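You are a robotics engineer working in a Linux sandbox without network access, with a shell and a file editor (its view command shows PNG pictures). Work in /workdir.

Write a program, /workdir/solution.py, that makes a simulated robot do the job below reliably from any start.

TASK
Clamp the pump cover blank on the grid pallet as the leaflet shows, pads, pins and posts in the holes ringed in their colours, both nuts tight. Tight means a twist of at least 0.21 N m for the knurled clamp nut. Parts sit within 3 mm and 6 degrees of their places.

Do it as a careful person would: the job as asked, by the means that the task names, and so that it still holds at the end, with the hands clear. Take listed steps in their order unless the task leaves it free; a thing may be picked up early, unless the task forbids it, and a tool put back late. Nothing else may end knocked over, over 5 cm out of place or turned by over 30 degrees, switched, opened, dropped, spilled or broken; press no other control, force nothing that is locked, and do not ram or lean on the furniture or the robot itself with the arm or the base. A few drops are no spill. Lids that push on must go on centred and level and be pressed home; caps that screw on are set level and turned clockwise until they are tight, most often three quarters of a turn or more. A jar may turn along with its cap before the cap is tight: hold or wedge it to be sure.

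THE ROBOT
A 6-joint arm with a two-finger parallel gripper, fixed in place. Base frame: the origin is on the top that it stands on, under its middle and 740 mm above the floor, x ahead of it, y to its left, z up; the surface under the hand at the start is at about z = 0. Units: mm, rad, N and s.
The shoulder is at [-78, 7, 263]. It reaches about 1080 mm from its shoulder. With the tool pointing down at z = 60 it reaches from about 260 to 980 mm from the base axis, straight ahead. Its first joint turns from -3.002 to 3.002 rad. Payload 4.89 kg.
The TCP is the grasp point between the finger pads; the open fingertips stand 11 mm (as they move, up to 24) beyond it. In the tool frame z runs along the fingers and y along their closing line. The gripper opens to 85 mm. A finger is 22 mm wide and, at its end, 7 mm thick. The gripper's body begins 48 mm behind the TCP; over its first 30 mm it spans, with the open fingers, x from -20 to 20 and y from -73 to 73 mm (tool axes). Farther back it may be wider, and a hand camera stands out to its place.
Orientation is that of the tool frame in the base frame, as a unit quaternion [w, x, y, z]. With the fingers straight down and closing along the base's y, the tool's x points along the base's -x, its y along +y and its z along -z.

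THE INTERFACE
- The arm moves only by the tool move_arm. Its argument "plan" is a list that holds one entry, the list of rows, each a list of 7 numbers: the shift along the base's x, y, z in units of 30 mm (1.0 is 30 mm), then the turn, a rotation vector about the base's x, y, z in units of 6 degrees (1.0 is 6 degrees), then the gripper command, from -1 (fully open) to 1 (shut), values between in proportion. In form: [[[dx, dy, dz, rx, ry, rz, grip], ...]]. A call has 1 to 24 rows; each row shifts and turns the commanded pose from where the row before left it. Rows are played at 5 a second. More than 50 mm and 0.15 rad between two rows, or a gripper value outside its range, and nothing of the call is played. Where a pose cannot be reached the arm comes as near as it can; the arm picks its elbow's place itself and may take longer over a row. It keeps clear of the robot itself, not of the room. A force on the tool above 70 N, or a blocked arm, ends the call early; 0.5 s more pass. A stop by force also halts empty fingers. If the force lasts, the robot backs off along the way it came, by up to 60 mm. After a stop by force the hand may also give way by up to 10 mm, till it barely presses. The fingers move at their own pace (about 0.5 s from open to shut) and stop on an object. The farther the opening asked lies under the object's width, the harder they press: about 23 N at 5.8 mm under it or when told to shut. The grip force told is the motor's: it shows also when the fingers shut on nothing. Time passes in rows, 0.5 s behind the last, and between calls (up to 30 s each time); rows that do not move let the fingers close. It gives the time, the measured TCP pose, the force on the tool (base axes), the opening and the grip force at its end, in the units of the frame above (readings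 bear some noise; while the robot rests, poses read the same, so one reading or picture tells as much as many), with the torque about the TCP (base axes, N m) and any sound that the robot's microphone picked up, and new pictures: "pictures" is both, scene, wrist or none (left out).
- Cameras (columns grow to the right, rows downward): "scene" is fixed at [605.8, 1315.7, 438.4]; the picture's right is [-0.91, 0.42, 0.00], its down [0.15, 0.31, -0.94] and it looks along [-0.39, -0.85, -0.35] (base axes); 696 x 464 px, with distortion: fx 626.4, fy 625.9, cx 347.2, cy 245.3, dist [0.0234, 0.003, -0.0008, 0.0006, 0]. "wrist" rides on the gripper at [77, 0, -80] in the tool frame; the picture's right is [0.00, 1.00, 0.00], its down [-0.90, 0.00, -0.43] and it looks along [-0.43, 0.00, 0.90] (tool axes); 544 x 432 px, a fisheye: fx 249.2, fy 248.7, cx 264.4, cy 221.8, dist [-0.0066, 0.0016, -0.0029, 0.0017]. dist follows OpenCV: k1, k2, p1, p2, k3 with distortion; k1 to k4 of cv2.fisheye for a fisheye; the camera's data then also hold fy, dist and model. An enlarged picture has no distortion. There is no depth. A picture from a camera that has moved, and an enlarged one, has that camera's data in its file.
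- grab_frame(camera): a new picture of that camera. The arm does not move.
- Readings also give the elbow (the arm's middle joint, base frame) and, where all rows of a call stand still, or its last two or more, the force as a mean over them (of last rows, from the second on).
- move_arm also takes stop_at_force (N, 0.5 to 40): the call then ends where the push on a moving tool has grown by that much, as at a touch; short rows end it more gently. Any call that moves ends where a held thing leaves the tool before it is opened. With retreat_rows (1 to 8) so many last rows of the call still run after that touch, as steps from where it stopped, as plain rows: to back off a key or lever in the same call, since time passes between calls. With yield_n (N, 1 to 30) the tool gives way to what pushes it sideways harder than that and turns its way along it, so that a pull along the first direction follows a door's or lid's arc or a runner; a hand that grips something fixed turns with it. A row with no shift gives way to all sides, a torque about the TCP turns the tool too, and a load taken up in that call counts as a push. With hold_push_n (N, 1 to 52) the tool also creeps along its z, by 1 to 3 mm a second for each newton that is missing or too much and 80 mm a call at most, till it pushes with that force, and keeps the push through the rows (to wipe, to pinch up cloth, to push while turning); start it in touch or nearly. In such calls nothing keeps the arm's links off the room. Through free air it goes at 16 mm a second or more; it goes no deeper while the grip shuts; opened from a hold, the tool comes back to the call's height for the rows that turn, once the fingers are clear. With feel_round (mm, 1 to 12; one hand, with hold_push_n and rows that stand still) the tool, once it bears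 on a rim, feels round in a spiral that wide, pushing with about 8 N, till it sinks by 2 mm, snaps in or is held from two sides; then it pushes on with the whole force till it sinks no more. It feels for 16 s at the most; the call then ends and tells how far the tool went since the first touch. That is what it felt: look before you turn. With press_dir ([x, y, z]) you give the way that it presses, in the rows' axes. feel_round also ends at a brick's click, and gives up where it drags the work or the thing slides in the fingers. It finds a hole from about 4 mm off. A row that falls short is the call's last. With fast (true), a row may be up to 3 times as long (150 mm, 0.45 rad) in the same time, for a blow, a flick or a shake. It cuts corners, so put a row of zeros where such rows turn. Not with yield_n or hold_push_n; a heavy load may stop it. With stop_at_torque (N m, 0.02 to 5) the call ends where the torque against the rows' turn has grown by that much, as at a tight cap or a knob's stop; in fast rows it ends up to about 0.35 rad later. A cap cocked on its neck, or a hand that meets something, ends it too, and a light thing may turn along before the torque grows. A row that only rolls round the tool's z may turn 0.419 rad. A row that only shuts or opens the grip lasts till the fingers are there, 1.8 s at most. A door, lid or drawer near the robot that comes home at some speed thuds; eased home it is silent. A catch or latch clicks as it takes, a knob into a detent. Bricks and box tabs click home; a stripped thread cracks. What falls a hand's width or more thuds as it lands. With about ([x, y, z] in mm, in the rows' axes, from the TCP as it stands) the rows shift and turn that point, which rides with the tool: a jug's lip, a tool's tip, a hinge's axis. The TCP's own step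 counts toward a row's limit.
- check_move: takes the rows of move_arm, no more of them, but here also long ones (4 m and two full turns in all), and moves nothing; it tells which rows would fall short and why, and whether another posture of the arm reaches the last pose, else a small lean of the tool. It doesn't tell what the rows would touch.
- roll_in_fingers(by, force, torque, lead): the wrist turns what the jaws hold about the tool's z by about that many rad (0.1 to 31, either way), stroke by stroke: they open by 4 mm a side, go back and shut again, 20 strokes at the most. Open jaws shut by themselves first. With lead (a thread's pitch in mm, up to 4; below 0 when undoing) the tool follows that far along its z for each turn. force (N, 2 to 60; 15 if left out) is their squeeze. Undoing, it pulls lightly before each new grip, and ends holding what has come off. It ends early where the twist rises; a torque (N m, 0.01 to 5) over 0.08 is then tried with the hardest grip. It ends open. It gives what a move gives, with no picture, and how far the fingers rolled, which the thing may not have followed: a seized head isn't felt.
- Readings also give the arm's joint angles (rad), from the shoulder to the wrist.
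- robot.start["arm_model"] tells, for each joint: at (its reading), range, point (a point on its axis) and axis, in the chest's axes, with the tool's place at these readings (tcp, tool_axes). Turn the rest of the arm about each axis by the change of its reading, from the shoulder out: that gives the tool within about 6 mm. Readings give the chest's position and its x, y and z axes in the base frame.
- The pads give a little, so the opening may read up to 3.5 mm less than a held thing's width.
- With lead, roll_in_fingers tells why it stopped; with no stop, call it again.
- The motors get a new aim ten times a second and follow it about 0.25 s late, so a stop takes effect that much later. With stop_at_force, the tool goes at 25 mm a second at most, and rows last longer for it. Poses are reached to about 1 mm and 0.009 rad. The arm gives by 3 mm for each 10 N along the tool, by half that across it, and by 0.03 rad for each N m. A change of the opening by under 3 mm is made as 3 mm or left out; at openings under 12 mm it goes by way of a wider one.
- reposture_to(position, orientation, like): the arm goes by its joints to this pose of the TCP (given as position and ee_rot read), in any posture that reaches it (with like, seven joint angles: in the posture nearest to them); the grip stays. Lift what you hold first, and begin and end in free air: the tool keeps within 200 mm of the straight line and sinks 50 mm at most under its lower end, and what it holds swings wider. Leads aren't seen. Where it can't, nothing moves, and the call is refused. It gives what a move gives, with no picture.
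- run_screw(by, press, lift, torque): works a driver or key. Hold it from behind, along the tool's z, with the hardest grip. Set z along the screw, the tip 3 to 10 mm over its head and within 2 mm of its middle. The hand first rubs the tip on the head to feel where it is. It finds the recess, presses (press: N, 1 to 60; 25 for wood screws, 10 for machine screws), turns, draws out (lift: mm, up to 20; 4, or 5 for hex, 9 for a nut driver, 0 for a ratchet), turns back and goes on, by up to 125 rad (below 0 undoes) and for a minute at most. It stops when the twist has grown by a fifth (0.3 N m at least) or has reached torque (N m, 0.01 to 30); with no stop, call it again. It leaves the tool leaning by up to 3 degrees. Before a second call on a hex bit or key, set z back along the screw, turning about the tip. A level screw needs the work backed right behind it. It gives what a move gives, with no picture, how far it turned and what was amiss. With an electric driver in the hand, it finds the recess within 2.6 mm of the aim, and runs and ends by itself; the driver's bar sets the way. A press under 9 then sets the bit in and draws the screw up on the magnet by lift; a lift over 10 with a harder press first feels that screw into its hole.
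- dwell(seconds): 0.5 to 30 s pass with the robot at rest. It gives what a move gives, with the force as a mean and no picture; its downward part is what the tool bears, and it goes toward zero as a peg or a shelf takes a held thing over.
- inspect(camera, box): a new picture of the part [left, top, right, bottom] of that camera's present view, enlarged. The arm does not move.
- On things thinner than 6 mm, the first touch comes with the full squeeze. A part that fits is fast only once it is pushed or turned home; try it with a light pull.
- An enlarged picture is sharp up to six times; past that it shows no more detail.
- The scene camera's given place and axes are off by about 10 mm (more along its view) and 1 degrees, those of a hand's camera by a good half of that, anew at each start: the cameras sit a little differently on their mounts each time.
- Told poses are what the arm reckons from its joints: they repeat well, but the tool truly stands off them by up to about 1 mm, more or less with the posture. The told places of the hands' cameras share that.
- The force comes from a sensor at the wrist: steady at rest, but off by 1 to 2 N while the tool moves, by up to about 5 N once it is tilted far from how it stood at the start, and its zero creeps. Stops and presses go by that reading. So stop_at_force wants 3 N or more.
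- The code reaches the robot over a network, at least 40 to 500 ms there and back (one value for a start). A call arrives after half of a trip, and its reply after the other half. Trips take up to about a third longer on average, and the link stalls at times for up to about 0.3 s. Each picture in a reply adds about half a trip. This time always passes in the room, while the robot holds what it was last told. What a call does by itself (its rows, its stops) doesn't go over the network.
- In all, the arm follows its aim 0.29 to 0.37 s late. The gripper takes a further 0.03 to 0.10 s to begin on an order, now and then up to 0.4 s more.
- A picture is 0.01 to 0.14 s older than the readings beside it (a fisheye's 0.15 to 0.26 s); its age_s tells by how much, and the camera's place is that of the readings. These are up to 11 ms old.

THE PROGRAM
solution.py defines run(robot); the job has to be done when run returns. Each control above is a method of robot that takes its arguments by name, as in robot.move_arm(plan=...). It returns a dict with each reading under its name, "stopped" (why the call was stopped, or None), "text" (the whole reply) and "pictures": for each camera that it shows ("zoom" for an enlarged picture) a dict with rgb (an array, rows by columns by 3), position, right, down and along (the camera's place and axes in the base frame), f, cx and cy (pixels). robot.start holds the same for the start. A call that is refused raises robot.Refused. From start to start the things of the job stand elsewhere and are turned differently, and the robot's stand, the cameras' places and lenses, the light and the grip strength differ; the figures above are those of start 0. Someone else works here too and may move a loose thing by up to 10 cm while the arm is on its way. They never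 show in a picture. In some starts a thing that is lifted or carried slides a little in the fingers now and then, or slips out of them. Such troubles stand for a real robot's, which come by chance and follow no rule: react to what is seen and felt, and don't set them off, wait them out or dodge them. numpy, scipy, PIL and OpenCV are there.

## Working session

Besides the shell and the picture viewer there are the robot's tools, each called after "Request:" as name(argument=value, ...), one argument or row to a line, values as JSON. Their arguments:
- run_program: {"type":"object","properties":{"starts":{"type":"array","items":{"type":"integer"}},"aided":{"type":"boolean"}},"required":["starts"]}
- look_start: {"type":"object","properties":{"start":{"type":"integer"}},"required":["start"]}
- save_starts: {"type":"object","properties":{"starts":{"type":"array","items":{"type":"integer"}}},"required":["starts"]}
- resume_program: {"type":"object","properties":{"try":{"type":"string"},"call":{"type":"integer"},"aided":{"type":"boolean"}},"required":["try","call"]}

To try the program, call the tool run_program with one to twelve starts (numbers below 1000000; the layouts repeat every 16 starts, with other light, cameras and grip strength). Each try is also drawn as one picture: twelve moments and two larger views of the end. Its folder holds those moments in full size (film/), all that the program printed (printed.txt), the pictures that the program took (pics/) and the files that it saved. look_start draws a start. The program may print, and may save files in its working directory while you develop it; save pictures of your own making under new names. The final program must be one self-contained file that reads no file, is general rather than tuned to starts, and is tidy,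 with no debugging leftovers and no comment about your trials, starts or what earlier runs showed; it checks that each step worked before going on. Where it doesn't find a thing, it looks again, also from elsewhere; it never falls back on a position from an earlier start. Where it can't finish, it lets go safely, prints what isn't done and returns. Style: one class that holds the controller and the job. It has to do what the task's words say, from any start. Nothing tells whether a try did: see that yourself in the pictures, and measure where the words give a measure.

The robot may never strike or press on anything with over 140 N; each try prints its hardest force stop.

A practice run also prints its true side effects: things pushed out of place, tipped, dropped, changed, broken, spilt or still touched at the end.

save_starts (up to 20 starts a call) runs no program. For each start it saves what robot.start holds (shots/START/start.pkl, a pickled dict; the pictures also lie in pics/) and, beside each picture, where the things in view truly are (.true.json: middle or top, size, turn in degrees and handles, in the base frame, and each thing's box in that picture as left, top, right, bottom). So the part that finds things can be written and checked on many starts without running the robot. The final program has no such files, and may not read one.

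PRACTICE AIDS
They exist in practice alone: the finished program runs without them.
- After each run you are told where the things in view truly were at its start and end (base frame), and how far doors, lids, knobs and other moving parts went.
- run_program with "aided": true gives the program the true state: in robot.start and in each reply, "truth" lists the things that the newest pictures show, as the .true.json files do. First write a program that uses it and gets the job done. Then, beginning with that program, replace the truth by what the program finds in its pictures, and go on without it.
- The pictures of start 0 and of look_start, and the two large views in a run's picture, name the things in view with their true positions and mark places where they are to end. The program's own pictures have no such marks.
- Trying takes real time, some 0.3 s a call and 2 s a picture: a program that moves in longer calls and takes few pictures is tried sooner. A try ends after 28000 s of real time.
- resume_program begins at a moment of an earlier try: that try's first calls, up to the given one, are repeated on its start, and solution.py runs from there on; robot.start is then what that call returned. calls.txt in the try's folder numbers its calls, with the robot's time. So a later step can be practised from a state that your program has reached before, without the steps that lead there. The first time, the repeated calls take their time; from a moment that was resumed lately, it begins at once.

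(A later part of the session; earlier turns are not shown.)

```bash
cd /workdir && cat src/40_fit.py src/50_detect.py
```

```text
    # ------------------------------------------------------------------ fitting shapes to pictures

    def edges(self, view, thing, reach):
        """Finds the picture's edges within reach (mm) of a thing's visible contour.

        For each point of the contour it gives how far aside the edge lies (mm), how clear it is
        (0 to 1), and the direction in which the point would have to move to get there.
        """
        eye = view.camera[:3, 3]
        points, tangents, marks = self.contour(thing.kind, thing.pose, eye)
        total = len(points)
        shown = self.visible(view, points, [thing])
        points, tangents = points[shown], tangents[shown]
        if len(points) < 8:
            return None
        across = np.cross(points - eye, tangents)
        across /= np.linalg.norm(across, axis=1, keepdims=True).clip(1e-6)
        pixels = self.project(view, points)
        along = self.project(view, points + 0.1 * tangents) - pixels
        along /= np.linalg.norm(along, axis=1, keepdims=True).clip(1e-9)
        normals = along[:, ::-1] * [1, -1]
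        scale = 10 * ((self.project(view, points + 0.1 * across) - pixels) * normals).sum(1)
        span = max(1.5, reach * np.median(abs(scale)))
        steps = np.arange(-np.ceil(span) - 2, np.ceil(span) + 2.1, 0.5)
        profiles = 0
        for slide in -1.5, 0, 1.5:
            spots = ((pixels + slide * along)[:, None] + normals[:, None] * steps[:, None]).astype(np.float32)
            profiles += cv2.remap(view.image, spots, None, cv2.INTER_LINEAR, borderMode=cv2.BORDER_REPLICATE)
        slopes = np.linalg.norm(gaussian_filter1d(profiles, 1.5, axis=1, order=1, mode="nearest"), axis=2) / 1.5
        before, slope, after = slopes[:, :-2], slopes[:, 1:-1], slopes[:, 2:]
        clear = np.where((slope > before) & (slope >= after), slope ** 2 / (slope ** 2 + 0.03 ** 2), 0)
        best = np.arange(len(points)), (clear * slope ** 0.3 * np.exp(-(steps[1:-1] / span) ** 2)).argmax(1)
        bend = (before[best] - 2 * slope[best] + after[best]).clip(max=-1e-9)
        aside = steps[1:-1][best[1]] + 0.25 * ((before[best] - after[best]) / bend).clip(-1, 1)
        grain = 1 / abs(scale).clip(0.05)
        return Record(points=points, across=across, aside=aside * grain * np.sign(scale), clear=clear[best],
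                      grain=grain, marks=marks[shown], share=len(points) / total)

    @staticmethod
    def weights(edges, reach):
        """Weights that make a whole contour count about as much as a dozen good measurements."""
        noise = 0.1 + 0.3 * edges.grain
        agree = 1 / (1 + (edges.aside / np.maximum(1.5 * noise, reach / 3)) ** 2)
        return 12 * edges.clear * agree ** 2 / noise ** 2 / max(len(noise), 60)

    def fit(self, thing, views, spread, axes=np.eye(3), reaches=(3, 2, 1.5, 1, 0.7)):
        """Moves a thing to where the views show it, and gives how well it matches them (0 to 1).

        spread tells how far it may be off: mm along the axes, then rad about them.
        """
        stiffness, moved = np.diag(1 / np.square(spread)), np.zeros(6)
        for reach in reaches:
            centre = self.carry(thing.pose, self.shapes[thing.kind].middle)
            matrix, pull = stiffness.copy(), -stiffness @ moved
            for edges in filter(None, (self.edges(view, thing, reach) for view in views)):
                effect = np.c_[edges.across @ axes, np.cross(edges.points - centre, edges.across) @ axes]
                weighted = effect.T * self.weights(edges, reach)
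                matrix += weighted @ effect
                pull += weighted @ edges.aside
            step = np.linalg.solve(matrix, pull)
            moved += step
            turn, axis = axes @ step[3:], thing.pose[:3, 2]
            if thing.kind in ROUND:
                turn -= axis * (axis @ turn)
            thing.pose = self.pose(centre + axes @ step[:3], turn) @ self.shifted(thing.pose, -centre)
        return self.match(thing, views)

    def match(self, thing, views):
        """The share of a thing's contour that lies on edges in the views; nil if it is mostly hidden."""
        scores = []
        for edges in (self.edges(view, thing, 1.0) for view in views):
            if edges and edges.share > (0.1 if thing is self.pallet else 0.3):
                hits = edges.clear * np.exp(-0.5 * (edges.aside / (0.25 + 0.7 * edges.grain)) ** 2)
                scores.append(np.mean([hits[part].mean() for part in (edges.marks, ~edges.marks) if part.sum() > 3]))
        return float(np.mean(scores)) if scores else 0.0

    def calibrate(self, views, lifts=(0,)):
        """Finds how the camera truly sits on the hand and how far the joints read off, from views of the pallet."""
        holes = np.array([(i * PITCH, j * PITCH, DECK) for i in (-3, -1, 1, 3) for j in (-1, 1)])
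        rough, fix, sightings = self.pallet.pose, self.camera_fix, []
        for view in views:
            if self.refind_pallet(view, 25, lifts, (10, 10, 10, 0.03, 0.03, 0.2)):
                sightings.append((view, self.project(view, self.carry(self.pallet.pose, holes))))
            self.pallet.pose = rough
        if len(sightings) < 5:
            raise RuntimeError("the pallet shows in too few pictures")
        probes = [self.hand_down(SHOULDER + (reach, 0, -230), 0) for reach in (350, 500, 650)]

        def misfit(guess):
            self.pallet.pose = rough @ self.pose(guess[:3], guess[3] * UP)
            self.camera_fix = fix @ self.pose(guess[4:7], guess[7:10])
            self.joint_errors = np.r_[guess[10:], 0]
            for view in views:
                self.place_view(view)
            errors = [self.project(view, self.carry(self.pallet.pose, holes)) - pixels for view, pixels in sightings]
            strays = [(self.true_pose(probe) - probe)[:3, 3] for probe in probes]
            return np.r_[np.ravel(errors), 2 * self.pallet.pose[2, 3], 0.5 * np.ravel(strays), 150 * guess[10:]]

        best = least_squares(misfit, np.zeros(15), loss="soft_l1", x_scale="jac").x
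        if np.median(abs(misfit(best))) > 1.5:
            raise RuntimeError("the pictures of the pallet do not agree")
    # ------------------------------------------------------------------ finding things

    def from_above(self, view, centre, count, cell, height):
        """A view redrawn on a level grid at that height, count by count cells round centre."""
        xs, ys = (middle + (np.arange(count) - (count - 1) / 2) * cell for middle in centre[:2])
        points = np.dstack([*np.meshgrid(xs, ys), np.full((count, count), height)])
        pixels = self.project(view, points).astype(np.float32)
        return cv2.remap(view.image, pixels, None, cv2.INTER_LINEAR, borderValue=(np.nan,) * 3)

    def edge_map(self, view, centre, count, cell, height):
        """How clearly edges run which way (as doubled angles), on such a grid."""
        fine = 2 if cell * view.lens["f"] > 1.5 * view.camera[2, 3] else 1
        level = self.from_above(view, centre, count * fine, cell / fine, height)
        dy, dx = np.nan_to_num(np.gradient(level, cell / fine, axis=(0, 1)))
        tensor = np.dstack([(dx * dx - dy * dy).sum(2), (2 * dx * dy).sum(2), (dx * dx + dy * dy).sum(2)])
        tensor = cv2.GaussianBlur(cv2.resize(tensor, (count, count), interpolation=cv2.INTER_AREA), (0, 0), 0.5)
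        return (tensor[..., :2] / (tensor[..., 2:] + 0.035 ** 2)).astype(np.float32)

    def propose(self, view, kind, centre, radius, lift=0.0, turns=None):
        """The likeliest poses of an upright thing within radius of centre, with their scores, best first."""
        shape = self.shapes[kind]
        cell = 1.0 if shape.size < 30 else 2.0 if shape.size < 100 else 3.0
        if turns is None:
            turns = [0] if kind in ROUND else np.linspace(0, 2 * np.pi, int(1.4 * shape.size), endpoint=False)
        points, tangents, _ = self.contour(kind, np.eye(4), 1e4 * UP + 1)
        level = abs(points[:, 2] - shape.face) < 0.5
        places, ways = points[level, :2] @ [1, 1j] / cell, np.angle(tangents[level, :2] @ [1, 1j])
        half, count = int(abs(places).max()) + 2, int(radius / cell)
        field = self.edge_map(view, centre, 2 * (count + half) + 1, cell, lift + shape.face)
        best, best_turn = np.zeros((2, 2 * count + 1, 2 * count + 1), np.float32)
        for turn in turns:
            spots, normals = places * np.exp(1j * turn) + half * (1 + 1j), -np.exp(2j * (ways + turn))
            pattern = np.zeros((2 * half + 1, 2 * half + 1, 2), np.float32)
            cells = spots.imag.round().astype(int), spots.real.round().astype(int)
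            np.add.at(pattern, cells, np.c_[normals.real, normals.imag] / len(spots))
            score = cv2.matchTemplate(field, pattern, cv2.TM_CCORR)
            best_turn[score > best] = turn
            best = np.maximum(best, score)
        peaks = np.argwhere((best > 0.3) & (best == cv2.dilate(best, np.ones((11, 11), np.uint8))))
        return [(best[y, x], self.pose((*centre[:2] + cell * (np.array([x, y]) - count), lift), best_turn[y, x] * UP))
                for y, x in sorted(peaks, key=lambda peak: -best[tuple(peak)])]

    def refind_pallet(self, view, radius, lifts=(0,), spread=RESTING):
        """Moves the pallet to the place within radius where the view shows it; False if there is none."""
        pallet, known = self.pallet, self.pallet.pose
        turns = np.arctan2(known[1, 0], known[0, 0]) + np.arange(-radius // 5, radius // 5 + 1) / 70
        guesses = [guess for lift in lifts for guess in self.propose(view, "pallet", known[:3, 3], radius, lift, turns)]
        best, place = 0.55, known
        for _, guess in sorted(guesses, key=lambda guess: -guess[0])[:3]:
            self.put_pallet(guess)
            match = self.fit(pallet, [view], spread, reaches=(3, 3, 2, 2, 1.5, 1, 0.7))
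            if match > best:
                best, place = match, pallet.pose
        self.put_pallet(place)
        return place is not known

    def put_pallet(self, pose):
        """Notes the pallet's pose; the parts that are home go with it."""
        self.pallet.pose = pose
        for thing in self.things:
            if thing.seat is not None:
                thing.pose = pose @ thing.seat

    @staticmethod
    def coloured(kind, tints):
        """Which tints (taken against the table's) have the hue of this kind of part."""
        colour = (tints[..., 1] + 1j * tints[..., 2] + TABLE_COLOUR) * np.exp(-1j * HUES[kind])
        return (abs(colour) > 0.3) & (abs(np.angle(colour)) < 0.6)

    def has_its_colour(self, view, thing):
        """Whether a part has the colour of its kind; what glare has bleached counts for nothing."""
        inside = np.zeros(view.image.shape[:2], np.uint8)
        for solid in self.shapes[thing.kind].solids:
            pixels = self.project(view, self.carry(thing.pose, solid.corners))
            cv2.fillConvexPoly(inside, cv2.convexHull(pixels.clip(-999, 1999).round().astype(np.int32)), 1)
        around = cv2.dilate(inside, np.ones((61, 61), np.uint8)) > inside
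        if not around.any():
            return False
        tints = view.image[cv2.erode(inside, None) > 0] - np.median(view.image[around], axis=0)
        if thing.kind not in HUES:
            return all(self.coloured(kind, tints).sum() <= 0.5 * len(tints) for kind in PEGS)
        own = self.coloured(thing.kind, tints)
        return own.sum() + 0.03 * len(own) >= 0.25 * (own | (tints[:, 0] < 0.5)).sum()

    def sunk(self, thing, other):
        """Whether a good part of a thing's body would be inside another thing."""
        corners = self.shapes[thing.kind].solids[0].corners
        core = self.carry(thing.pose, 0.8 * corners + 0.2 * corners.mean(0))
        return (self.distance(other, core) < 0).mean() > 0.15

    def add(self, thing):
        """Takes a thing into the list unless it would be inside a known one; a large thing ousts small loose ones."""
        def apart(other):
            return not self.sunk(thing, other) and not self.sunk(other, thing)

        if all(apart(other) or (other.kind in ROUND and other.seat is None and thing.kind not in ROUND)
               for other in self.things):
            self.things = [*filter(apart, self.things), thing]

    def scan(self, view, centre, radius):
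        """Adds the things that a view shows upright on the table within radius of centre."""
        found = []
        for kind in THINGS:
            guesses = [(score, self.thing(kind, pose)) for score, pose in self.propose(view, kind, centre, radius)
                       if score > 0.5]
            middles = np.reshape([self.middle(thing) for _, thing in guesses], (-1, 3))
            for (score, thing), shown in zip(guesses, self.visible(view, middles)):
                if shown and self.has_its_colour(view, thing):
                    match = self.fit(thing, [view], RESTING, reaches=(2.5, 2, 1.2, 0.8))
                    if match > 0.45 and score + match > 1.25:
                        found.append((match + score / 2 + (self.shapes[kind].size > 30), thing))
        for _, thing in sorted(found, key=lambda entry: -entry[0]):
            refuted = any(old.kind == thing.kind and np.linalg.norm((old.pose - thing.pose)[:3, 3]) < 6
                          for old in self.refuted)
            if not refuted and self.match(thing, [view]) > 0.45:
                self.add(thing)

    def patches(self, view, kind, centre, radius, height=10.0):
        """The middles of patches in a part's colour and size that no known thing accounts for."""
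        level = self.from_above(view, centre, 2 * radius + 1, 1.0, height)
        mask = self.coloured(kind, level - np.median(view.image[::8, ::8], axis=(0, 1))).astype(np.uint8)
        for operation, size in (cv2.MORPH_CLOSE, 7), (cv2.MORPH_OPEN, 9):
            mask = cv2.morphologyEx(mask, operation, cv2.getStructuringElement(cv2.MORPH_ELLIPSE, (size, size)))
        _, _, sizes, middles = cv2.connectedComponentsWithStats(mask)
        middles = middles[(sizes[:, cv2.CC_STAT_AREA] > 120) & (sizes[:, cv2.CC_STAT_AREA] < 1500)]
        middles = np.c_[middles - radius + centre[:2], np.full(len(middles), height)]
        return middles[self.visible(view, middles)]

    @staticmethod
    def attitudes(kind):
        """Rotation vectors for the ways in which a part may come to lie, but for those that look alike."""
        if kind in ROUND:
            angles = [(heading, pitch, 0) for pitch in range(0, 181, 15)
                      for heading in np.linspace(0, 360, 1 + round(23 * np.sin(np.radians(pitch))), endpoint=False)]
        elif kind == "arm":
            angles = list(product(np.arange(0, 360, 7.5), range(0, 61, 15), range(0, 180, 45)))
        else:
            angles = list(product(range(0, 360, 6), range(0, 46, 15), (0, 15, 30)))
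        return Rotation.from_euler("ZYX", angles, degrees=True).as_rotvec()

    def unexplained(self, view):
        """A view with the edges of all known things blanked out."""
        image = view.image.copy()
        for thing in self.things:
            points = self.contour(thing.kind, thing.pose, view.camera[:3, 3])[0]
            for pixel in self.project(view, points[self.visible(view, points, [thing])]):
                cv2.circle(image, pixel.round().astype(int).tolist(), 3, (np.nan,) * 3, -1)
        return Record(**{**vars(view), "image": image})

    def guess_poses(self, kind, views, point):
        """For each attitude, the pose near a point in which a part's contour suits the views best; best first."""
        shape, count = self.shapes[kind], 128
        cell, heights = 2.0 if shape.size > 50 else 1.5, np.arange(5, 100, 5.0)
        fields = [fft2([self.edge_map(view, point, count, cell, height).view(np.complex64)[..., 0] for height in heights])
                  for view in map(self.unexplained, views)]
        centre, guesses = np.r_[point[:2], 30], []
        for turn in self.attitudes(kind):
            pose, spectra = self.pose(centre, turn) @ self.pose(-shape.middle), 0
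            for view, field in zip(views, fields):
                eye = view.camera[:3, 3]
                points, tangents, _ = self.contour(kind, pose, eye)
                rays = np.array([points, points + 0.1 * tangents]) - eye
                spots, beside = (eye - centre + rays * (centre[2] - eye[2]) / rays[..., 2:]) @ [1, 1j, 0] / cell
                pattern = np.zeros((count, count), np.complex64)
                cells = spots.imag.round().astype(int), spots.real.round().astype(int)
                np.add.at(pattern, cells, -np.exp(2j * np.angle(beside - spots)) / len(spots))
                spectra = spectra + field * fft2(pattern).conj()
            low = np.searchsorted(heights, centre[2] - self.lowest(self.thing(kind, pose)) - 3)
            scores = ifft2(spectra[low:]).real
            z, y, x = np.unravel_index(scores.argmax(), scores.shape)
            shift = *cell * (np.array([x, y]) - (count - 1) / 2), heights[low + z] - centre[2]
            guesses.append((scores.max(), self.shifted(pose, shift)))
        return [pose for _, pose in sorted(guesses, key=lambda guess: -guess[0])]

    def settle(self, part):
        """Squares up a part that lies nearly flat or on its side; on the table, one view will then do for it."""
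        shape = self.shapes[part.kind]
        if part.kind in ("arm", "washer") and part.pose[2, 2] < 0:
            part.pose = part.pose @ self.pose(shape.middle, (np.pi, 0, 0)) @ self.pose(-shape.middle)
        up = part.pose[2, :3]
        square = up * (1, 1, 0) if part.kind in ROUND and abs(up[2]) < 0.7 else up * (abs(up) == abs(up).max())
        turn = np.cross(square / np.linalg.norm(square), up)
        if np.linalg.norm(turn) < (0.1 if part.kind in ROUND else 0.04):
            part.pose = part.pose @ self.pose(shape.middle, turn) @ self.pose(-shape.middle)
            foot = min(self.lowest(part), part.pose[2, 3])
            if foot < 3:
                part.pose, part.views = self.shifted(part.pose, -foot * UP), []

    def examine(self, kind, point, likely=()):
        """Looks from three sides for a part that lies anyhow near a point, or in one of the likely poses."""
        point = np.r_[point[:2], 25.0]
        views = [self.look_at(point, 250, 100)]
        for bearing in self.bearing(point) + np.array([2.2, -2.2]):
            views.append(self.look_at(point, 250, 100, slant=0.4, bearing=bearing))
        self.locate(kind, views, [*likely, *self.guess_poses(kind, views, point)[:40]])

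    def locate(self, kind, views, guesses):
        """Adds the part that accounts for most edges in the views, if it matches them and could truly be there."""
        part, found = self.thing(kind, None, views), []

        def try_out(pose):
            part.pose = pose
            match = self.fit(part, views, FREE, reaches=(4, 3, 3, 2, 1.5, 1, 0.7))
            if match > 0.4 and self.lowest(part) > -3 and not any(self.sunk(part, other) for other in self.things) \
                    and any(self.has_its_colour(view, part) for view in views):
                seen = sum(len(edges.points) for edges in (self.edges(view, part, 1.0) for view in views) if edges)
                found.append(Record(pose=part.pose, match=match, merit=(match - 0.4) * seen))
                found.sort(key=lambda entry: -entry.merit)

        for pose in guesses:
            try_out(pose)
        for entry in found[:3]:
            for pose in self.look_alikes(self.thing(kind, entry.pose)):
                try_out(pose)
        if found and found[0].match > 0.58:
            part.pose = found[0].pose
            self.settle(part)
            self.add(part)

    def spot_pallet(self, view):
        """Looks for the pallet in a wide view, either way round."""
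        centre = view.tool[:3, 3]
        found = []
        for _, guess in self.propose(view, "pallet", centre, 450)[:3]:
            for turn in 0, np.pi:
                pallet = self.thing("pallet", guess @ self.pose(turn=turn * UP))
                match = self.fit(pallet, [view], (10, 10, 8, 1e-4, 1e-4, 0.2), reaches=(6, 4, 4, 3, 2, 2))
                found.append((match, pallet))
        match, pallet = max(found, key=lambda entry: entry[0], default=(0, None))
        return pallet if match > 0.5 else None

    def spot_leaflet(self, view):
        """The best match in a wide view for the leaflet's board, which stands behind the pallet."""
        corners = np.array([(-210, -96.5, 0), (210, -96.5, 0), (210, 38.5, 265), (-210, 38.5, 265)])
        sides = np.roll(corners, -1, axis=0) - corners
        points = (corners + sides * np.linspace(0.03, 0.97, 12)[:, None, None]).reshape(-1, 3)
        inward = np.tile(np.roll(sides, -1, axis=0) / np.linalg.norm(np.roll(sides, -1, axis=0), axis=1)[:, None], (12, 1))
        flat = self.shifted(self.pallet.pose, -self.pallet.pose[2, 3] * UP)
        best = np.array([0.0, 330.0, 0.0])
        for spans, counts, depth in ((220, 130, 0.35), (37, 33, 21), 8), ((14, 10, 0.04), (9, 11, 9), 3):
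            places = best + np.array(list(product(*(np.linspace(-a, a, n) for a, n in zip(spans, counts)))))
            poses = np.tile(np.eye(4), (len(places), 1, 1))
            poses[:, :3, :3] = Rotation.from_rotvec(places[:, 2:] * UP).as_matrix()
            poses[:, :2, 3] = places[:, :2]
            pixels = (self.project(view, self.carry(flat @ poses, points + side * depth * inward)) for side in (1, -1))
            inner, outer = (cv2.remap(view.image, side.astype(np.float32), None, cv2.INTER_LINEAR) for side in pixels)
            scores = np.tanh(3 * (inner - outer)[..., 0]).mean(1)
            best = places[scores.argmax()]
        pose = flat @ poses[scores.argmax()] @ self.pose(turn=np.pi / 2 * UP) @ self.pose(turn=(np.pi / 2, 0, 0))
        return scores.max(), self.thing("leaflet", pose)

    @staticmethod
    def bearing(point):
        """The direction in which a point lies from the shoulder."""
        return np.arctan2(point[1] - SHOULDER[1], point[0] - SHOULDER[0])

    def find_pallet(self):
        """Looks over the table from high up, further and further round, till the pallet shows."""
        self.move(self.shifted(self.tool, max(0.0, 340 - self.tool[2, 3]) * UP))
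        ahead = self.bearing(self.tool[:3, 3])
        for swing in 0, 0.3, -0.3, 0.6, -0.6:
            bearing = np.clip(ahead + swing, -1.4, 1.8)
            self.travel([self.hand_down(SHOULDER + (450 * np.cos(bearing), 450 * np.sin(bearing), 120), bearing)])
            self.pallet = self.spot_pallet(self.wide_view())
            if self.pallet:
                self.things.append(self.pallet)
                return
        raise RuntimeError("the pallet is not to be seen")

    def find_leaflet(self):
        """Finds the leaflet, so that the arm can keep off it."""
        sightings = []
        for along, turn in (0, 0), (60, 0.4), (-60, -0.4):
            above = [self.pallet.pose @ self.hand_down((along, back, 470), turn + spin - np.pi / 2)
                     for back in (150, 100) for spin in (0, 0.3, -0.3)]
            self.travel(above)
            sightings.append(self.spot_leaflet(self.wide_view()))
            if sightings[-1][0] > 0.55:
                break
        score, leaflet = max(sightings, key=lambda entry: entry[0])
        if score > 0.3:
            self.things.append(leaflet)

    def measure_pallet(self):
        """Views the pallet from all round, which fixes both its place and the camera's."""
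        deck = self.carry(self.pallet.pose, DECK * UP)
        bearing = self.bearing(deck)
        views = [self.look_at(deck, distance, 135, slant, bearing + aside, bearing + turn, (*ray, 1))
                 for distance, slant, aside, turn, ray in PALLET_VIEWS]
        self.calibrate(views, lifts=range(-20, 21, 4))
        self.calibrate(views)

    def table_spots(self, spacing):
        """A grid of spots round the pallet at which a part can lie."""
        grid = product(np.arange(-560, 561, spacing), np.arange(-280, 361, spacing), [8.0])
        spots = self.carry(self.pallet.pose, np.array(list(grid)))
        reach = np.linalg.norm((spots - SHOULDER)[:, :2], axis=1)
        usable = (reach > 120) & (reach < 930)
        for thing in self.things:
            if thing.kind in ("stand", "leaflet"):
                usable &= (self.distance(thing, spots) > 10) & (self.distance(thing, spots + (0, 0, 70)) > -30)
        return spots[usable]

    def missing(self, wanted):
        """The kinds of which fewer things are known than there must be."""
        return [kind for kind in wanted if sum(thing.kind == kind for thing in self.things) < THINGS[kind]]

    def search(self, wanted, centre, reach=np.inf, slant=0.0):
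        """Searches the table outward from centre till all things of the wanted kinds are known."""
        spots, ring = self.table_spots(40), 35 * np.array([(1, 0, 0), (0, 1, 0), (-1, 0, 0), (0, -1, 0)])
        unseen, examined = spots[np.linalg.norm(spots - centre, axis=1) < reach], []
        while self.missing(wanted) and len(unseen) > 3:
            urgency = np.exp(-np.linalg.norm(unseen - centre, axis=1) / 250)
            target = spots[((np.linalg.norm(spots[:, None] - unseen, axis=2) < 150) @ urgency).argmax()]
            seen = np.linalg.norm(unseen - target, axis=1) < 150
            try:
                view = self.look_at(target, 400, 200, slant)
                seen |= np.all([self.visible(view, unseen + aside) for aside in ring], axis=0)
                self.scan(view, target, 240)
                for kind in HUES:
                    for point in self.patches(view, kind, target, 220):
                        if kind in self.missing(wanted) and all(np.linalg.norm(point - old) > 15 for old in examined):
                            examined.append(point)
                            self.examine(kind, point)
            except RuntimeError as trouble:
                print(f"Cannot look at {target[:2].round()}: {trouble}.")
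            unseen = unseen[~seen]

    def find_again(self, kind, centre):
        """Looks for a part that has gone astray: ever further round, first from high up and then closely.

        The last round looks at a slant, and gives what a close view has refuted another chance.
        """
        spots = self.table_spots(80)
        spots = spots[np.argsort(np.linalg.norm(spots - centre, axis=1))]
        for reach, slant, close in (220, 0, spots[:9]), (np.inf, 0, spots[9:30]), (np.inf, 0.4, []):
            if slant and self.missing([kind]):
                self.refuted = []
            self.search([kind], centre, reach, slant)
            for spot in close:
                try:
                    if self.missing([kind]):
                        self.examine(kind, spot)
                except RuntimeError as trouble:
                    print(f"Cannot look at {spot[:2].round()}: {trouble}.")
```

```bash
cd /workdir && cat src/60_handle.py
```

```text
    # ------------------------------------------------------------------ choosing grips

    @staticmethod
    def rest_tilt(kind, lean):
        """The least tilt at which a part can be put down from a grip with this lean. A flat one may be tipped."""
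        return next(tilt for tilt in (0, 0 if kind in PEGS else 0.75, np.pi / 2, np.pi) if lean - tilt < 1)

    def grip(self, kind, tool, turns, width, cost, along=0.0, skew=0.0):
        """One style of grip: the tool's poses in the part's frame, for each turn about the part's axis.

        A skewed grip comes at the part out of true, and turns it into line as the fingers shut.
        """
        tools, holds = (np.array([self.pose((along, 0, 0), (turn + aside) * UP) @ tool for turn in turns])
                        for aside in (skew, 0))
        opening = min((width + 28 * abs(np.sin(skew))) / np.cos(skew) + 12, FULL_OPENING)
        lean = np.arccos(np.clip(-tool[2, 2], -1, 1))
        cost += 4 * abs(skew) + 0.6 * (tool[2, 0] < -1e-6) + 3.5 * self.rest_tilt(kind, lean)
        direct = not skew and lean < (0.01 if kind == "nut" else 1)
        return Record(tools=tools, holds=holds, width=width, opening=opening, lean=lean, cost=cost, direct=direct)

    def grips(self, kind):
        """The ways to take a part: from its top with the hand leaning, from its foot, and from its side."""
        part, shape, grips = PARTS[kind], self.shapes[kind], []
        body = shape.solids[0]
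        all_round, either_way = np.arange(24) * np.pi / 12, np.array([0, np.pi])
        upside_down = self.pose((body.low + body.high - 2) * UP, (np.pi, 0, 0))

        def from_top(lean, width, corner=None):
            corner = corner or np.clip((2.5 if part.tips < 10 else 6) / (np.tan(abs(lean)) + 1e-6), 4, 11)
            side = 1 if lean > 0 else -1
            tool = self.hand_down((side * corner, 0, part.tips), 0, lean)
            return tool @ self.pose((side * 11, 0, -self.fingertip(width)))

        def from_side(lean, width, height, depth, roll=0.0):
            return self.hand_down(height * UP, 0, lean) @ self.pose((depth - self.fingertip(width)) * UP, roll * UP)

        for lean in [0.0] + [side * lean for lean in (0.1, 0.2, 0.35, 0.5, 0.65, 0.8, 0.95) for side in (1, -1)]:
            if kind == "arm":
                for skew, along in product((0, 0.3, -0.3, 0.6, -0.6), (-8, -22, 10)):
                    grips.append(self.grip(kind, from_top(lean, part.width), either_way, part.width,
                                           0.3 * (along != -8), along, skew))
                grips.append(self.grip(kind, from_top(lean, 80), either_way + np.pi / 2, 80, 3))
                continue
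            for corner in (None, 8, 11) if kind in PEGS and abs(lean) > 0.6 else [None]:
                tool, cost = from_top(lean, part.width, corner), 0.05 * (corner or 0)
                grips.append(self.grip(kind, tool, all_round, part.width, cost))
                if kind in HUES:
                    grips.append(self.grip(kind, upside_down @ tool, all_round, part.width, cost))
        if kind in ROUND:
            for slant, side, along in product((-0.4, 0, 0.4), (1, -1), (0, 6, -6)):
                depth = (part.width / 2 - 2.5 - 11 * abs(np.sin(slant))) / np.cos(slant)
                tool = from_side(side * (np.pi / 2 + slant), part.width, (body.low + body.high) / 2 + along, depth)
                grips.append(self.grip(kind, tool, all_round, part.width, 0.1 * abs(along)))
        if kind != "blank":
            length = np.ptp(shape.corners[:, 2]) + 2 * (kind in PEGS)
            for roll in np.pi / 2, -np.pi / 2:
                tool = from_side(np.pi / 2, length, shape.middle[2], 5 * (kind in PEGS), roll)
                grips.append(self.grip(kind, tool, all_round, length, 2))
        return grips

    def rate(self, tools, opening, ignore, rise, back_off=0.0):
        """What it costs to work at each tool pose, with room to rise and to back off; infinite if there is none."""
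        free = self.room(tools, opening, ignore) > 0
        for shifts in np.tile(rise * UP, (len(tools), 1)), -back_off * tools[:, :3, 2]:
            if free.any():
                free[free] = self.room_along(tools[free], shifts[free], opening, ignore) > 0
        costs = np.full(len(tools), np.inf)
        if free.any():
            tools = tools[free]
            tilt = np.arccos((-tools[:, 2, 2]).clip(-1, 1))
            cramp = 10 - self.room(self.shifted(tools, 10 * UP), opening, ignore).clip(max=10)
            costs[free] = 3 * tilt + 3 * tilt ** 2 + 0.02 * cramp ** 2 + 0.05 * self.effort(tools)
        return costs

    def plan_picks(self, parts, seat):
        """The best ways to pick up one of the parts, each with whether it can go straight on to the seat."""
        def least_cost(grip):
            return grip.cost + 6 * min(grip.lean, 1)

        plans = []
        for grip, part in product(sorted(self.grips(parts[0].kind), key=least_cost), parts):
            if len(plans) > 12 and least_cost(grip) > min(plan.cost for plan in plans) + 2.5:
                break
            picking = self.rate(part.pose @ grip.tools, grip.opening, [part], 15, BACK_OFF)
            placing = np.full(len(picking), np.inf)
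            if grip.direct and picking.min() < np.inf:
                placing = self.rate(self.pallet.pose @ seat @ grip.holds, grip.width + 8, [part], HOVER - seat[2, 3])
            if part.kind in ROUND:
                placing[:] = placing.min()
            detour = DETOUR + 3 * min(grip.lean, 1)
            costs = grip.cost + picking + np.minimum(placing, detour)
            plans += [Record(part=part, grip=grip, tool=grip.tools[i], hold=grip.holds[i], cost=costs[i],
                             direct=placing[i] < detour) for i in np.argsort(costs)[:3] if costs[i] < np.inf]
        return sorted(plans, key=lambda plan: plan.cost)

    # ------------------------------------------------------------------ handling parts

    def forget(self, part):
        """Strikes a part from the list; the search for it begins where it was last known."""
        self.things = [thing for thing in self.things if thing is not part]
        self.lost = part

    def look_again(self, part):
        """Fits a part anew in a close view, whichever way round it lies."""
        known, best, place = part.pose, 0.0, part.pose
        view = self.close_view(self.middle(part), self.shapes[part.kind].size + 15)
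        for (x, y), pose in product(product((0, -4, 4), repeat=2), self.look_alikes(part)):
            if best < 0.75 or x == y == 0:
                part.pose = self.shifted(pose, (x, y, 0))
                self.fit(part, [view] + part.views, FREE if part.views else RESTING, reaches=(4, 3, 3, 2, 1, 0.7))
                match = self.match(part, [view])
                if match > best:
                    best, place = match, part.pose
        if best < 0.58:
            part.pose = known
            self.forget(part)
            self.refuted.append(part)
            raise RuntimeError(f"the {part.kind} is no longer where it was")
        part.pose = place
        if part.views:
            self.settle(part)

    def holding(self):
        """Whether the fingers stand as far apart as the held part is wide."""
        return self.held is not None and -4 < self.reading["width"] - self.held.width < 2

    def reach_for(self, plans):
        """Brings the open fingers round a part by the first plan that can be carried out, and gives that plan."""
        tools = np.array([plan.part.pose @ plan.tool for plan in plans])
        self.set_opening(plans[0].grip.opening)
        chosen = self.travel(tools @ self.pose(-BACK_OFF * UP), lambda index: [tools[index]])
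        plan, part = plans[chosen], plans[chosen].part
        self.set_opening(plan.grip.opening)
        self.look_again(part)
        tool = part.pose @ plan.tool
        if np.linalg.norm(tool[:3, 3] - tools[chosen, :3, 3]) > 5 \
                or np.linalg.norm(self.turn_between(tool, tools[chosen])) > 0.15:
            raise RuntimeError(f"the {part.kind} lies otherwise than it seemed")
        self.move(tool @ self.pose(-45 * UP), step=15)
        if self.touch(tool, 10):
            self.forget(part)
            raise RuntimeError(f"the fingers met something on the way to the {part.kind}")
        return plan

    def pick(self, kind, seat):
        """Picks up the handiest loose part of a kind, and tells whether it can go straight to its seat.

        A part that has come to lie on something is taken first, since it may be in the way.
        """
        loose = [thing for thing in self.things if thing.kind == kind and thing.seat is None]
        loose = [part for part in loose if self.lowest(part) > 5] or loose
        plans = loose and self.plan_picks(loose, seat)
        if not plans:
            for part in loose:
                self.forget(part)
            raise RuntimeError(f"there is no {kind} that the fingers can get at")
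        plan = self.reach_for(plans)
        self.held = part = plan.part
        part.grip, part.width = np.linalg.inv(plan.hold), plan.grip.width
        self.set_opening(0)
        if not self.holding():
            raise RuntimeError(f"the fingers did not get the {kind}")
        self.move(self.shifted(self.tool, 12 * UP))
        return plan.direct

    def view_past_fingers(self):
        return self.close_view(self.carry(self.tool, np.array([20.0, 0, 40])), 130)

    def check_grip(self, view):
        """Tells whether a view shows that the held part has slid along the pads, and notes where to.

        A picture tells too little of a small shift along the line of sight, so that does not count.
        """
        if not self.holding():
            raise RuntimeError(f"the {self.held.kind} has left the fingers")
        part, known, closing = self.held, self.held.pose, self.tool[:3, 1]
        onward = np.cross(closing, UP) / np.linalg.norm(np.cross(closing, UP))
        axes = np.c_[onward, closing, np.cross(onward, closing)]
        corners = self.shapes[part.kind].corners
        sights = self.carry(known, corners) - view.camera[:3, 3]
        sights /= np.linalg.norm(sights, axis=1, keepdims=True)
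        best = max(self.fit(part, [view], (0.6, 0.2, 0.6, 0.003, 0.015, 0.003), axes, (2, 1.5, 1, 0.7)) + 0.1, 0.5)
        place = known
        for x, z in product((0, -4, 4, -8, 8), (0, -5, -10)):
            if best < 0.78 or x == z == 0:
                part.pose = self.shifted(known, axes @ (x, 0, z))
                match = self.fit(part, [view], (3, 0.2, 2, 0.003, 0.06, 0.003), axes, (4, 3, 2, 1.5, 1, 0.7, 0.7))
                if match > best:
                    best, place = match, part.pose
        shifts = self.carry(place, corners) - self.carry(known, corners)
        slid = np.linalg.norm(np.cross(shifts, sights), axis=1).max() > 2
        if slid:
            part.grip = np.linalg.inv(self.tool) @ place
        self.put_tool(self.tool)
        return slid

    def check_pallet(self, view):
        """Tells whether a view shows the pallet in its place; if not, it is looked for from further off."""
        known = self.pallet.pose
        in_place = self.fit(self.pallet, [view], (1.5, 1.5, 0.1, 1e-4, 1e-4, 0.003), reaches=(2, 1.5, 1, 0.7)) > 0.55
        self.put_pallet(self.pallet.pose if in_place else known)
        if not in_place and not any(self.refind_pallet(self.look_at(known[:3, 3], 380, 240, slant), 130)
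                                    for slant in (0, 0.4)):
            raise RuntimeError("the pallet is not to be seen")
        return in_place

    def bring_over(self, places, rise, back_off=0.0):
        """Carries the held part to above the best of these poses, and gives that pose."""
        part = self.held
        tools = places @ np.linalg.inv(part.grip)
        costs = self.rate(tools, part.width + 8, [part], rise, back_off)
        order = np.argsort(costs)[:np.isfinite(costs).sum()]
        return places[order[self.travel(self.shifted(tools[order], rise * UP), lambda index: [tools[order[index]]])]]

    def let_go(self, direction):
        """Opens the fingers a little and draws them off that way."""
        part, self.held = self.held, None
        self.set_opening(part.width + 8)
        self.move(self.shifted(self.tool, 20 * direction), step=10)
        self.move(self.shifted(self.tool, (BACK_OFF - 20) * direction))

    def free_places(self, part):
        """Poses on the table that have room for a part and are handy for the arm."""
        grid = np.array(list(product(range(-300, 301, 20), range(-130, 201, 20), [8])))
        spots = self.carry(self.pallet.pose, grid)
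        gaps = np.min([self.distance(thing, spots) for thing in self.things if thing is not part], axis=0)
        gaps -= self.shapes[part.kind].size
        remote = (abs(np.linalg.norm((spots - SHOULDER)[:, :2], axis=1) - 520) - 130).clip(0)
        merit = gaps.clip(max=60) - remote - 0.03 * np.linalg.norm(spots - self.middle(part), axis=1)
        best = [spots[i] * (1, 1, 0) for i in np.argsort(-merit)[:12] if gaps[i] > 5]
        return np.reshape([self.pose(spot, turn * UP) for spot in best for turn in np.arange(12) * np.pi / 6], (-1, 4, 4))

    def set_aside(self):
        """Puts the held part on a free spot of the table, as nearly upright as the grip allows."""
        part, shape, fingers = self.held, self.shapes[self.held.kind], self.held.grip[2, :3]
        tilt = self.rest_tilt(part.kind, np.arccos(np.clip(-fingers[2], -1, 1)))
        rest = self.pose(turn=(0, tilt, 0)) @ self.pose(turn=-np.arctan2(fingers[1], fingers[0]) * UP)
        balls = self.hand_balls(part.width + 8)
        lowest = min(self.carry(rest, np.vstack([shape.corners, 0 * UP]))[:, 2].min(),
                     (self.carry(rest @ np.linalg.inv(part.grip), balls[:, :3])[:, 2] - balls[:, 3]).min() - 1.5)
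        rest[:3, 3] = *-self.carry(rest, shape.middle)[:2], -lowest
        places = self.free_places(part)
        if tilt:
            places = places[self.rate(places @ self.hand_down(30 * UP, 0, 0.65), 30, [part], 15, BACK_OFF) < np.inf]
        place = self.bring_over(places @ rest, BACK_OFF, BACK_OFF)
        self.check_grip(self.view_past_fingers())
        tool = place @ np.linalg.inv(part.grip)
        self.move(self.shifted(tool, 20 * UP))
        self.touch(self.shifted(tool, -10 * UP), 6)
        self.let_go(-self.tool[:3, 2])
        part.pose, part.views = place, []
        if tilt:
            self.forget(part)
            self.examine(part.kind, self.middle(part), [place])
        else:
            part.pose[2, 3] = 0

    def lower_onto(self, seat):
        """Lowers the held part into its seat till it bears; a nut ends on the top of its stud."""
        part, entry = self.held, PARTS[self.held.kind].entry
        seats = np.array([seat @ self.pose(turn=step * np.pi / 12 * UP) for step in range(24 if part.kind in ROUND else 1)])
        if part.kind == "nut":
            seats = seats[abs(self.joints(self.pallet.pose @ seats @ np.linalg.inv(part.grip))[:, 5] + 1) < 1.3]

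        def too_high():
            if not self.holding():
                raise RuntimeError(f"the {part.kind} has left the fingers")
            return part.pose[2, 3] - (self.pallet.pose @ seat)[2, 3] > PARTS[part.kind].slack

        found_afresh = False
        for _ in range(3):
            turned = np.linalg.inv(self.pallet.pose) @ self.bring_over(self.pallet.pose @ seats, HOVER - seat[2, 3])
            view = self.view_past_fingers()
            if self.check_grip(view) and part.kind == "nut":
                raise RuntimeError("the nut has slid off the middle of the fingers")
            found_afresh = not found_afresh and not self.check_pallet(view)
            if found_afresh:
                continue
            goal = self.pallet.pose @ turned @ np.linalg.inv(part.grip)
            self.move(self.shifted(goal, (HOVER - seat[2, 3]) * UP), self.shifted(goal, (entry + 9) * UP), step=15)
            self.touch(self.shifted(goal, -6 * UP), 9)
            if too_high():
                self.feel_round()
            if too_high():
                self.check_grip(self.view_past_fingers())
            if not too_high():
                return
            self.move(self.shifted(self.tool, (HOVER - part.pose[2, 3]) * UP), step=15)
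        raise RuntimeError(f"the {part.kind} does not go home")

    def feel_round(self):
        self.play([self.row()] * 5, hold_push_n=9, feel_round=3, press_dir=[0, 0, -1])

    def tighten(self):
        """Turns the nut between the fingers till the twist is reached."""
        for _ in range(4):
            reading = self.note(self.robot.roll_in_fingers(by=20, force=20, torque=NUT_TORQUE, lead=THREAD_LEAD))
            self.opening = reading["width"]
            if "rose to the torque" in reading["text"]:
                return
        raise RuntimeError("the nut does not get tight")

    def screw_on(self):
        """Starts the held nut on its thread under a light push, tries it with a pull, and runs it down."""
        start = self.shifted(self.tool, 3 * UP)
        for attempt in range(3):
            if attempt:
                self.move(start)
                self.feel_round()
            self.play([self.row()] * 5, hold_push_n=4)
            self.play([self.row(turn=-0.2 * UP)] * 10, hold_push_n=4)
            if self.touch(self.shifted(self.tool, 5 * UP), 8):
                return self.tighten()
        raise RuntimeError("the nut does not take the thread")

    def retighten(self, nut):
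        """Takes a nut that is on its stud and turns it tight."""
        grip = self.grips("nut")[0]
        tools = nut.pose @ grip.tools
        costs = self.rate(tools, grip.opening, [nut], BACK_OFF) + abs(self.joints(tools)[:, 5] + 0.5)
        self.reach_for([Record(part=nut, grip=grip, tool=grip.tools[i]) for i in np.argsort(costs)[:8]])
        self.tighten()
        self.move(self.shifted(self.tool, BACK_OFF * UP), step=15)

    def shows_in(self, part, seat):
        """Whether a close view from where the hand is shows the part in its seat."""
        part.pose = self.pallet.pose @ seat
        view = self.close_view(self.middle(part), self.shapes[part.kind].size + 15)
        return self.fit(part, [view], (1, 1, 0.5, 0.005, 0.005, 0.02), reaches=(2, 1.5, 1, 0.7)) > 0.55

    def examine_seat(self, kind, seat, point):
        """Looks for a part that was lost near a point of the pallet; it may be home after all."""
        self.check_pallet(self.look_at(self.carry(self.pallet.pose, DECK * UP), 300, 140))
        home = self.pallet.pose @ seat
        self.examine(kind, point, [self.shifted(home, rise * UP) for rise in range(0, PARTS[kind].entry + 3, 4)])
        for part in self.things:
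            if part.kind == kind and self.over(part, seat) < 3:
                turn = np.cross(home[:3, 2], part.pose[:3, 2]) if kind in ROUND else self.turn_between(home, part.pose)
                if np.linalg.norm(turn) < 0.08 and part.pose[2, 2] > 0:
                    if kind == "nut":
                        part.pose, part.views = self.shifted(home, (part.pose - home)[:3, 3]), []
                    elif abs(part.pose[2, 3] - home[2, 3]) < 3:
                        part.pose, part.seat = home, seat
```

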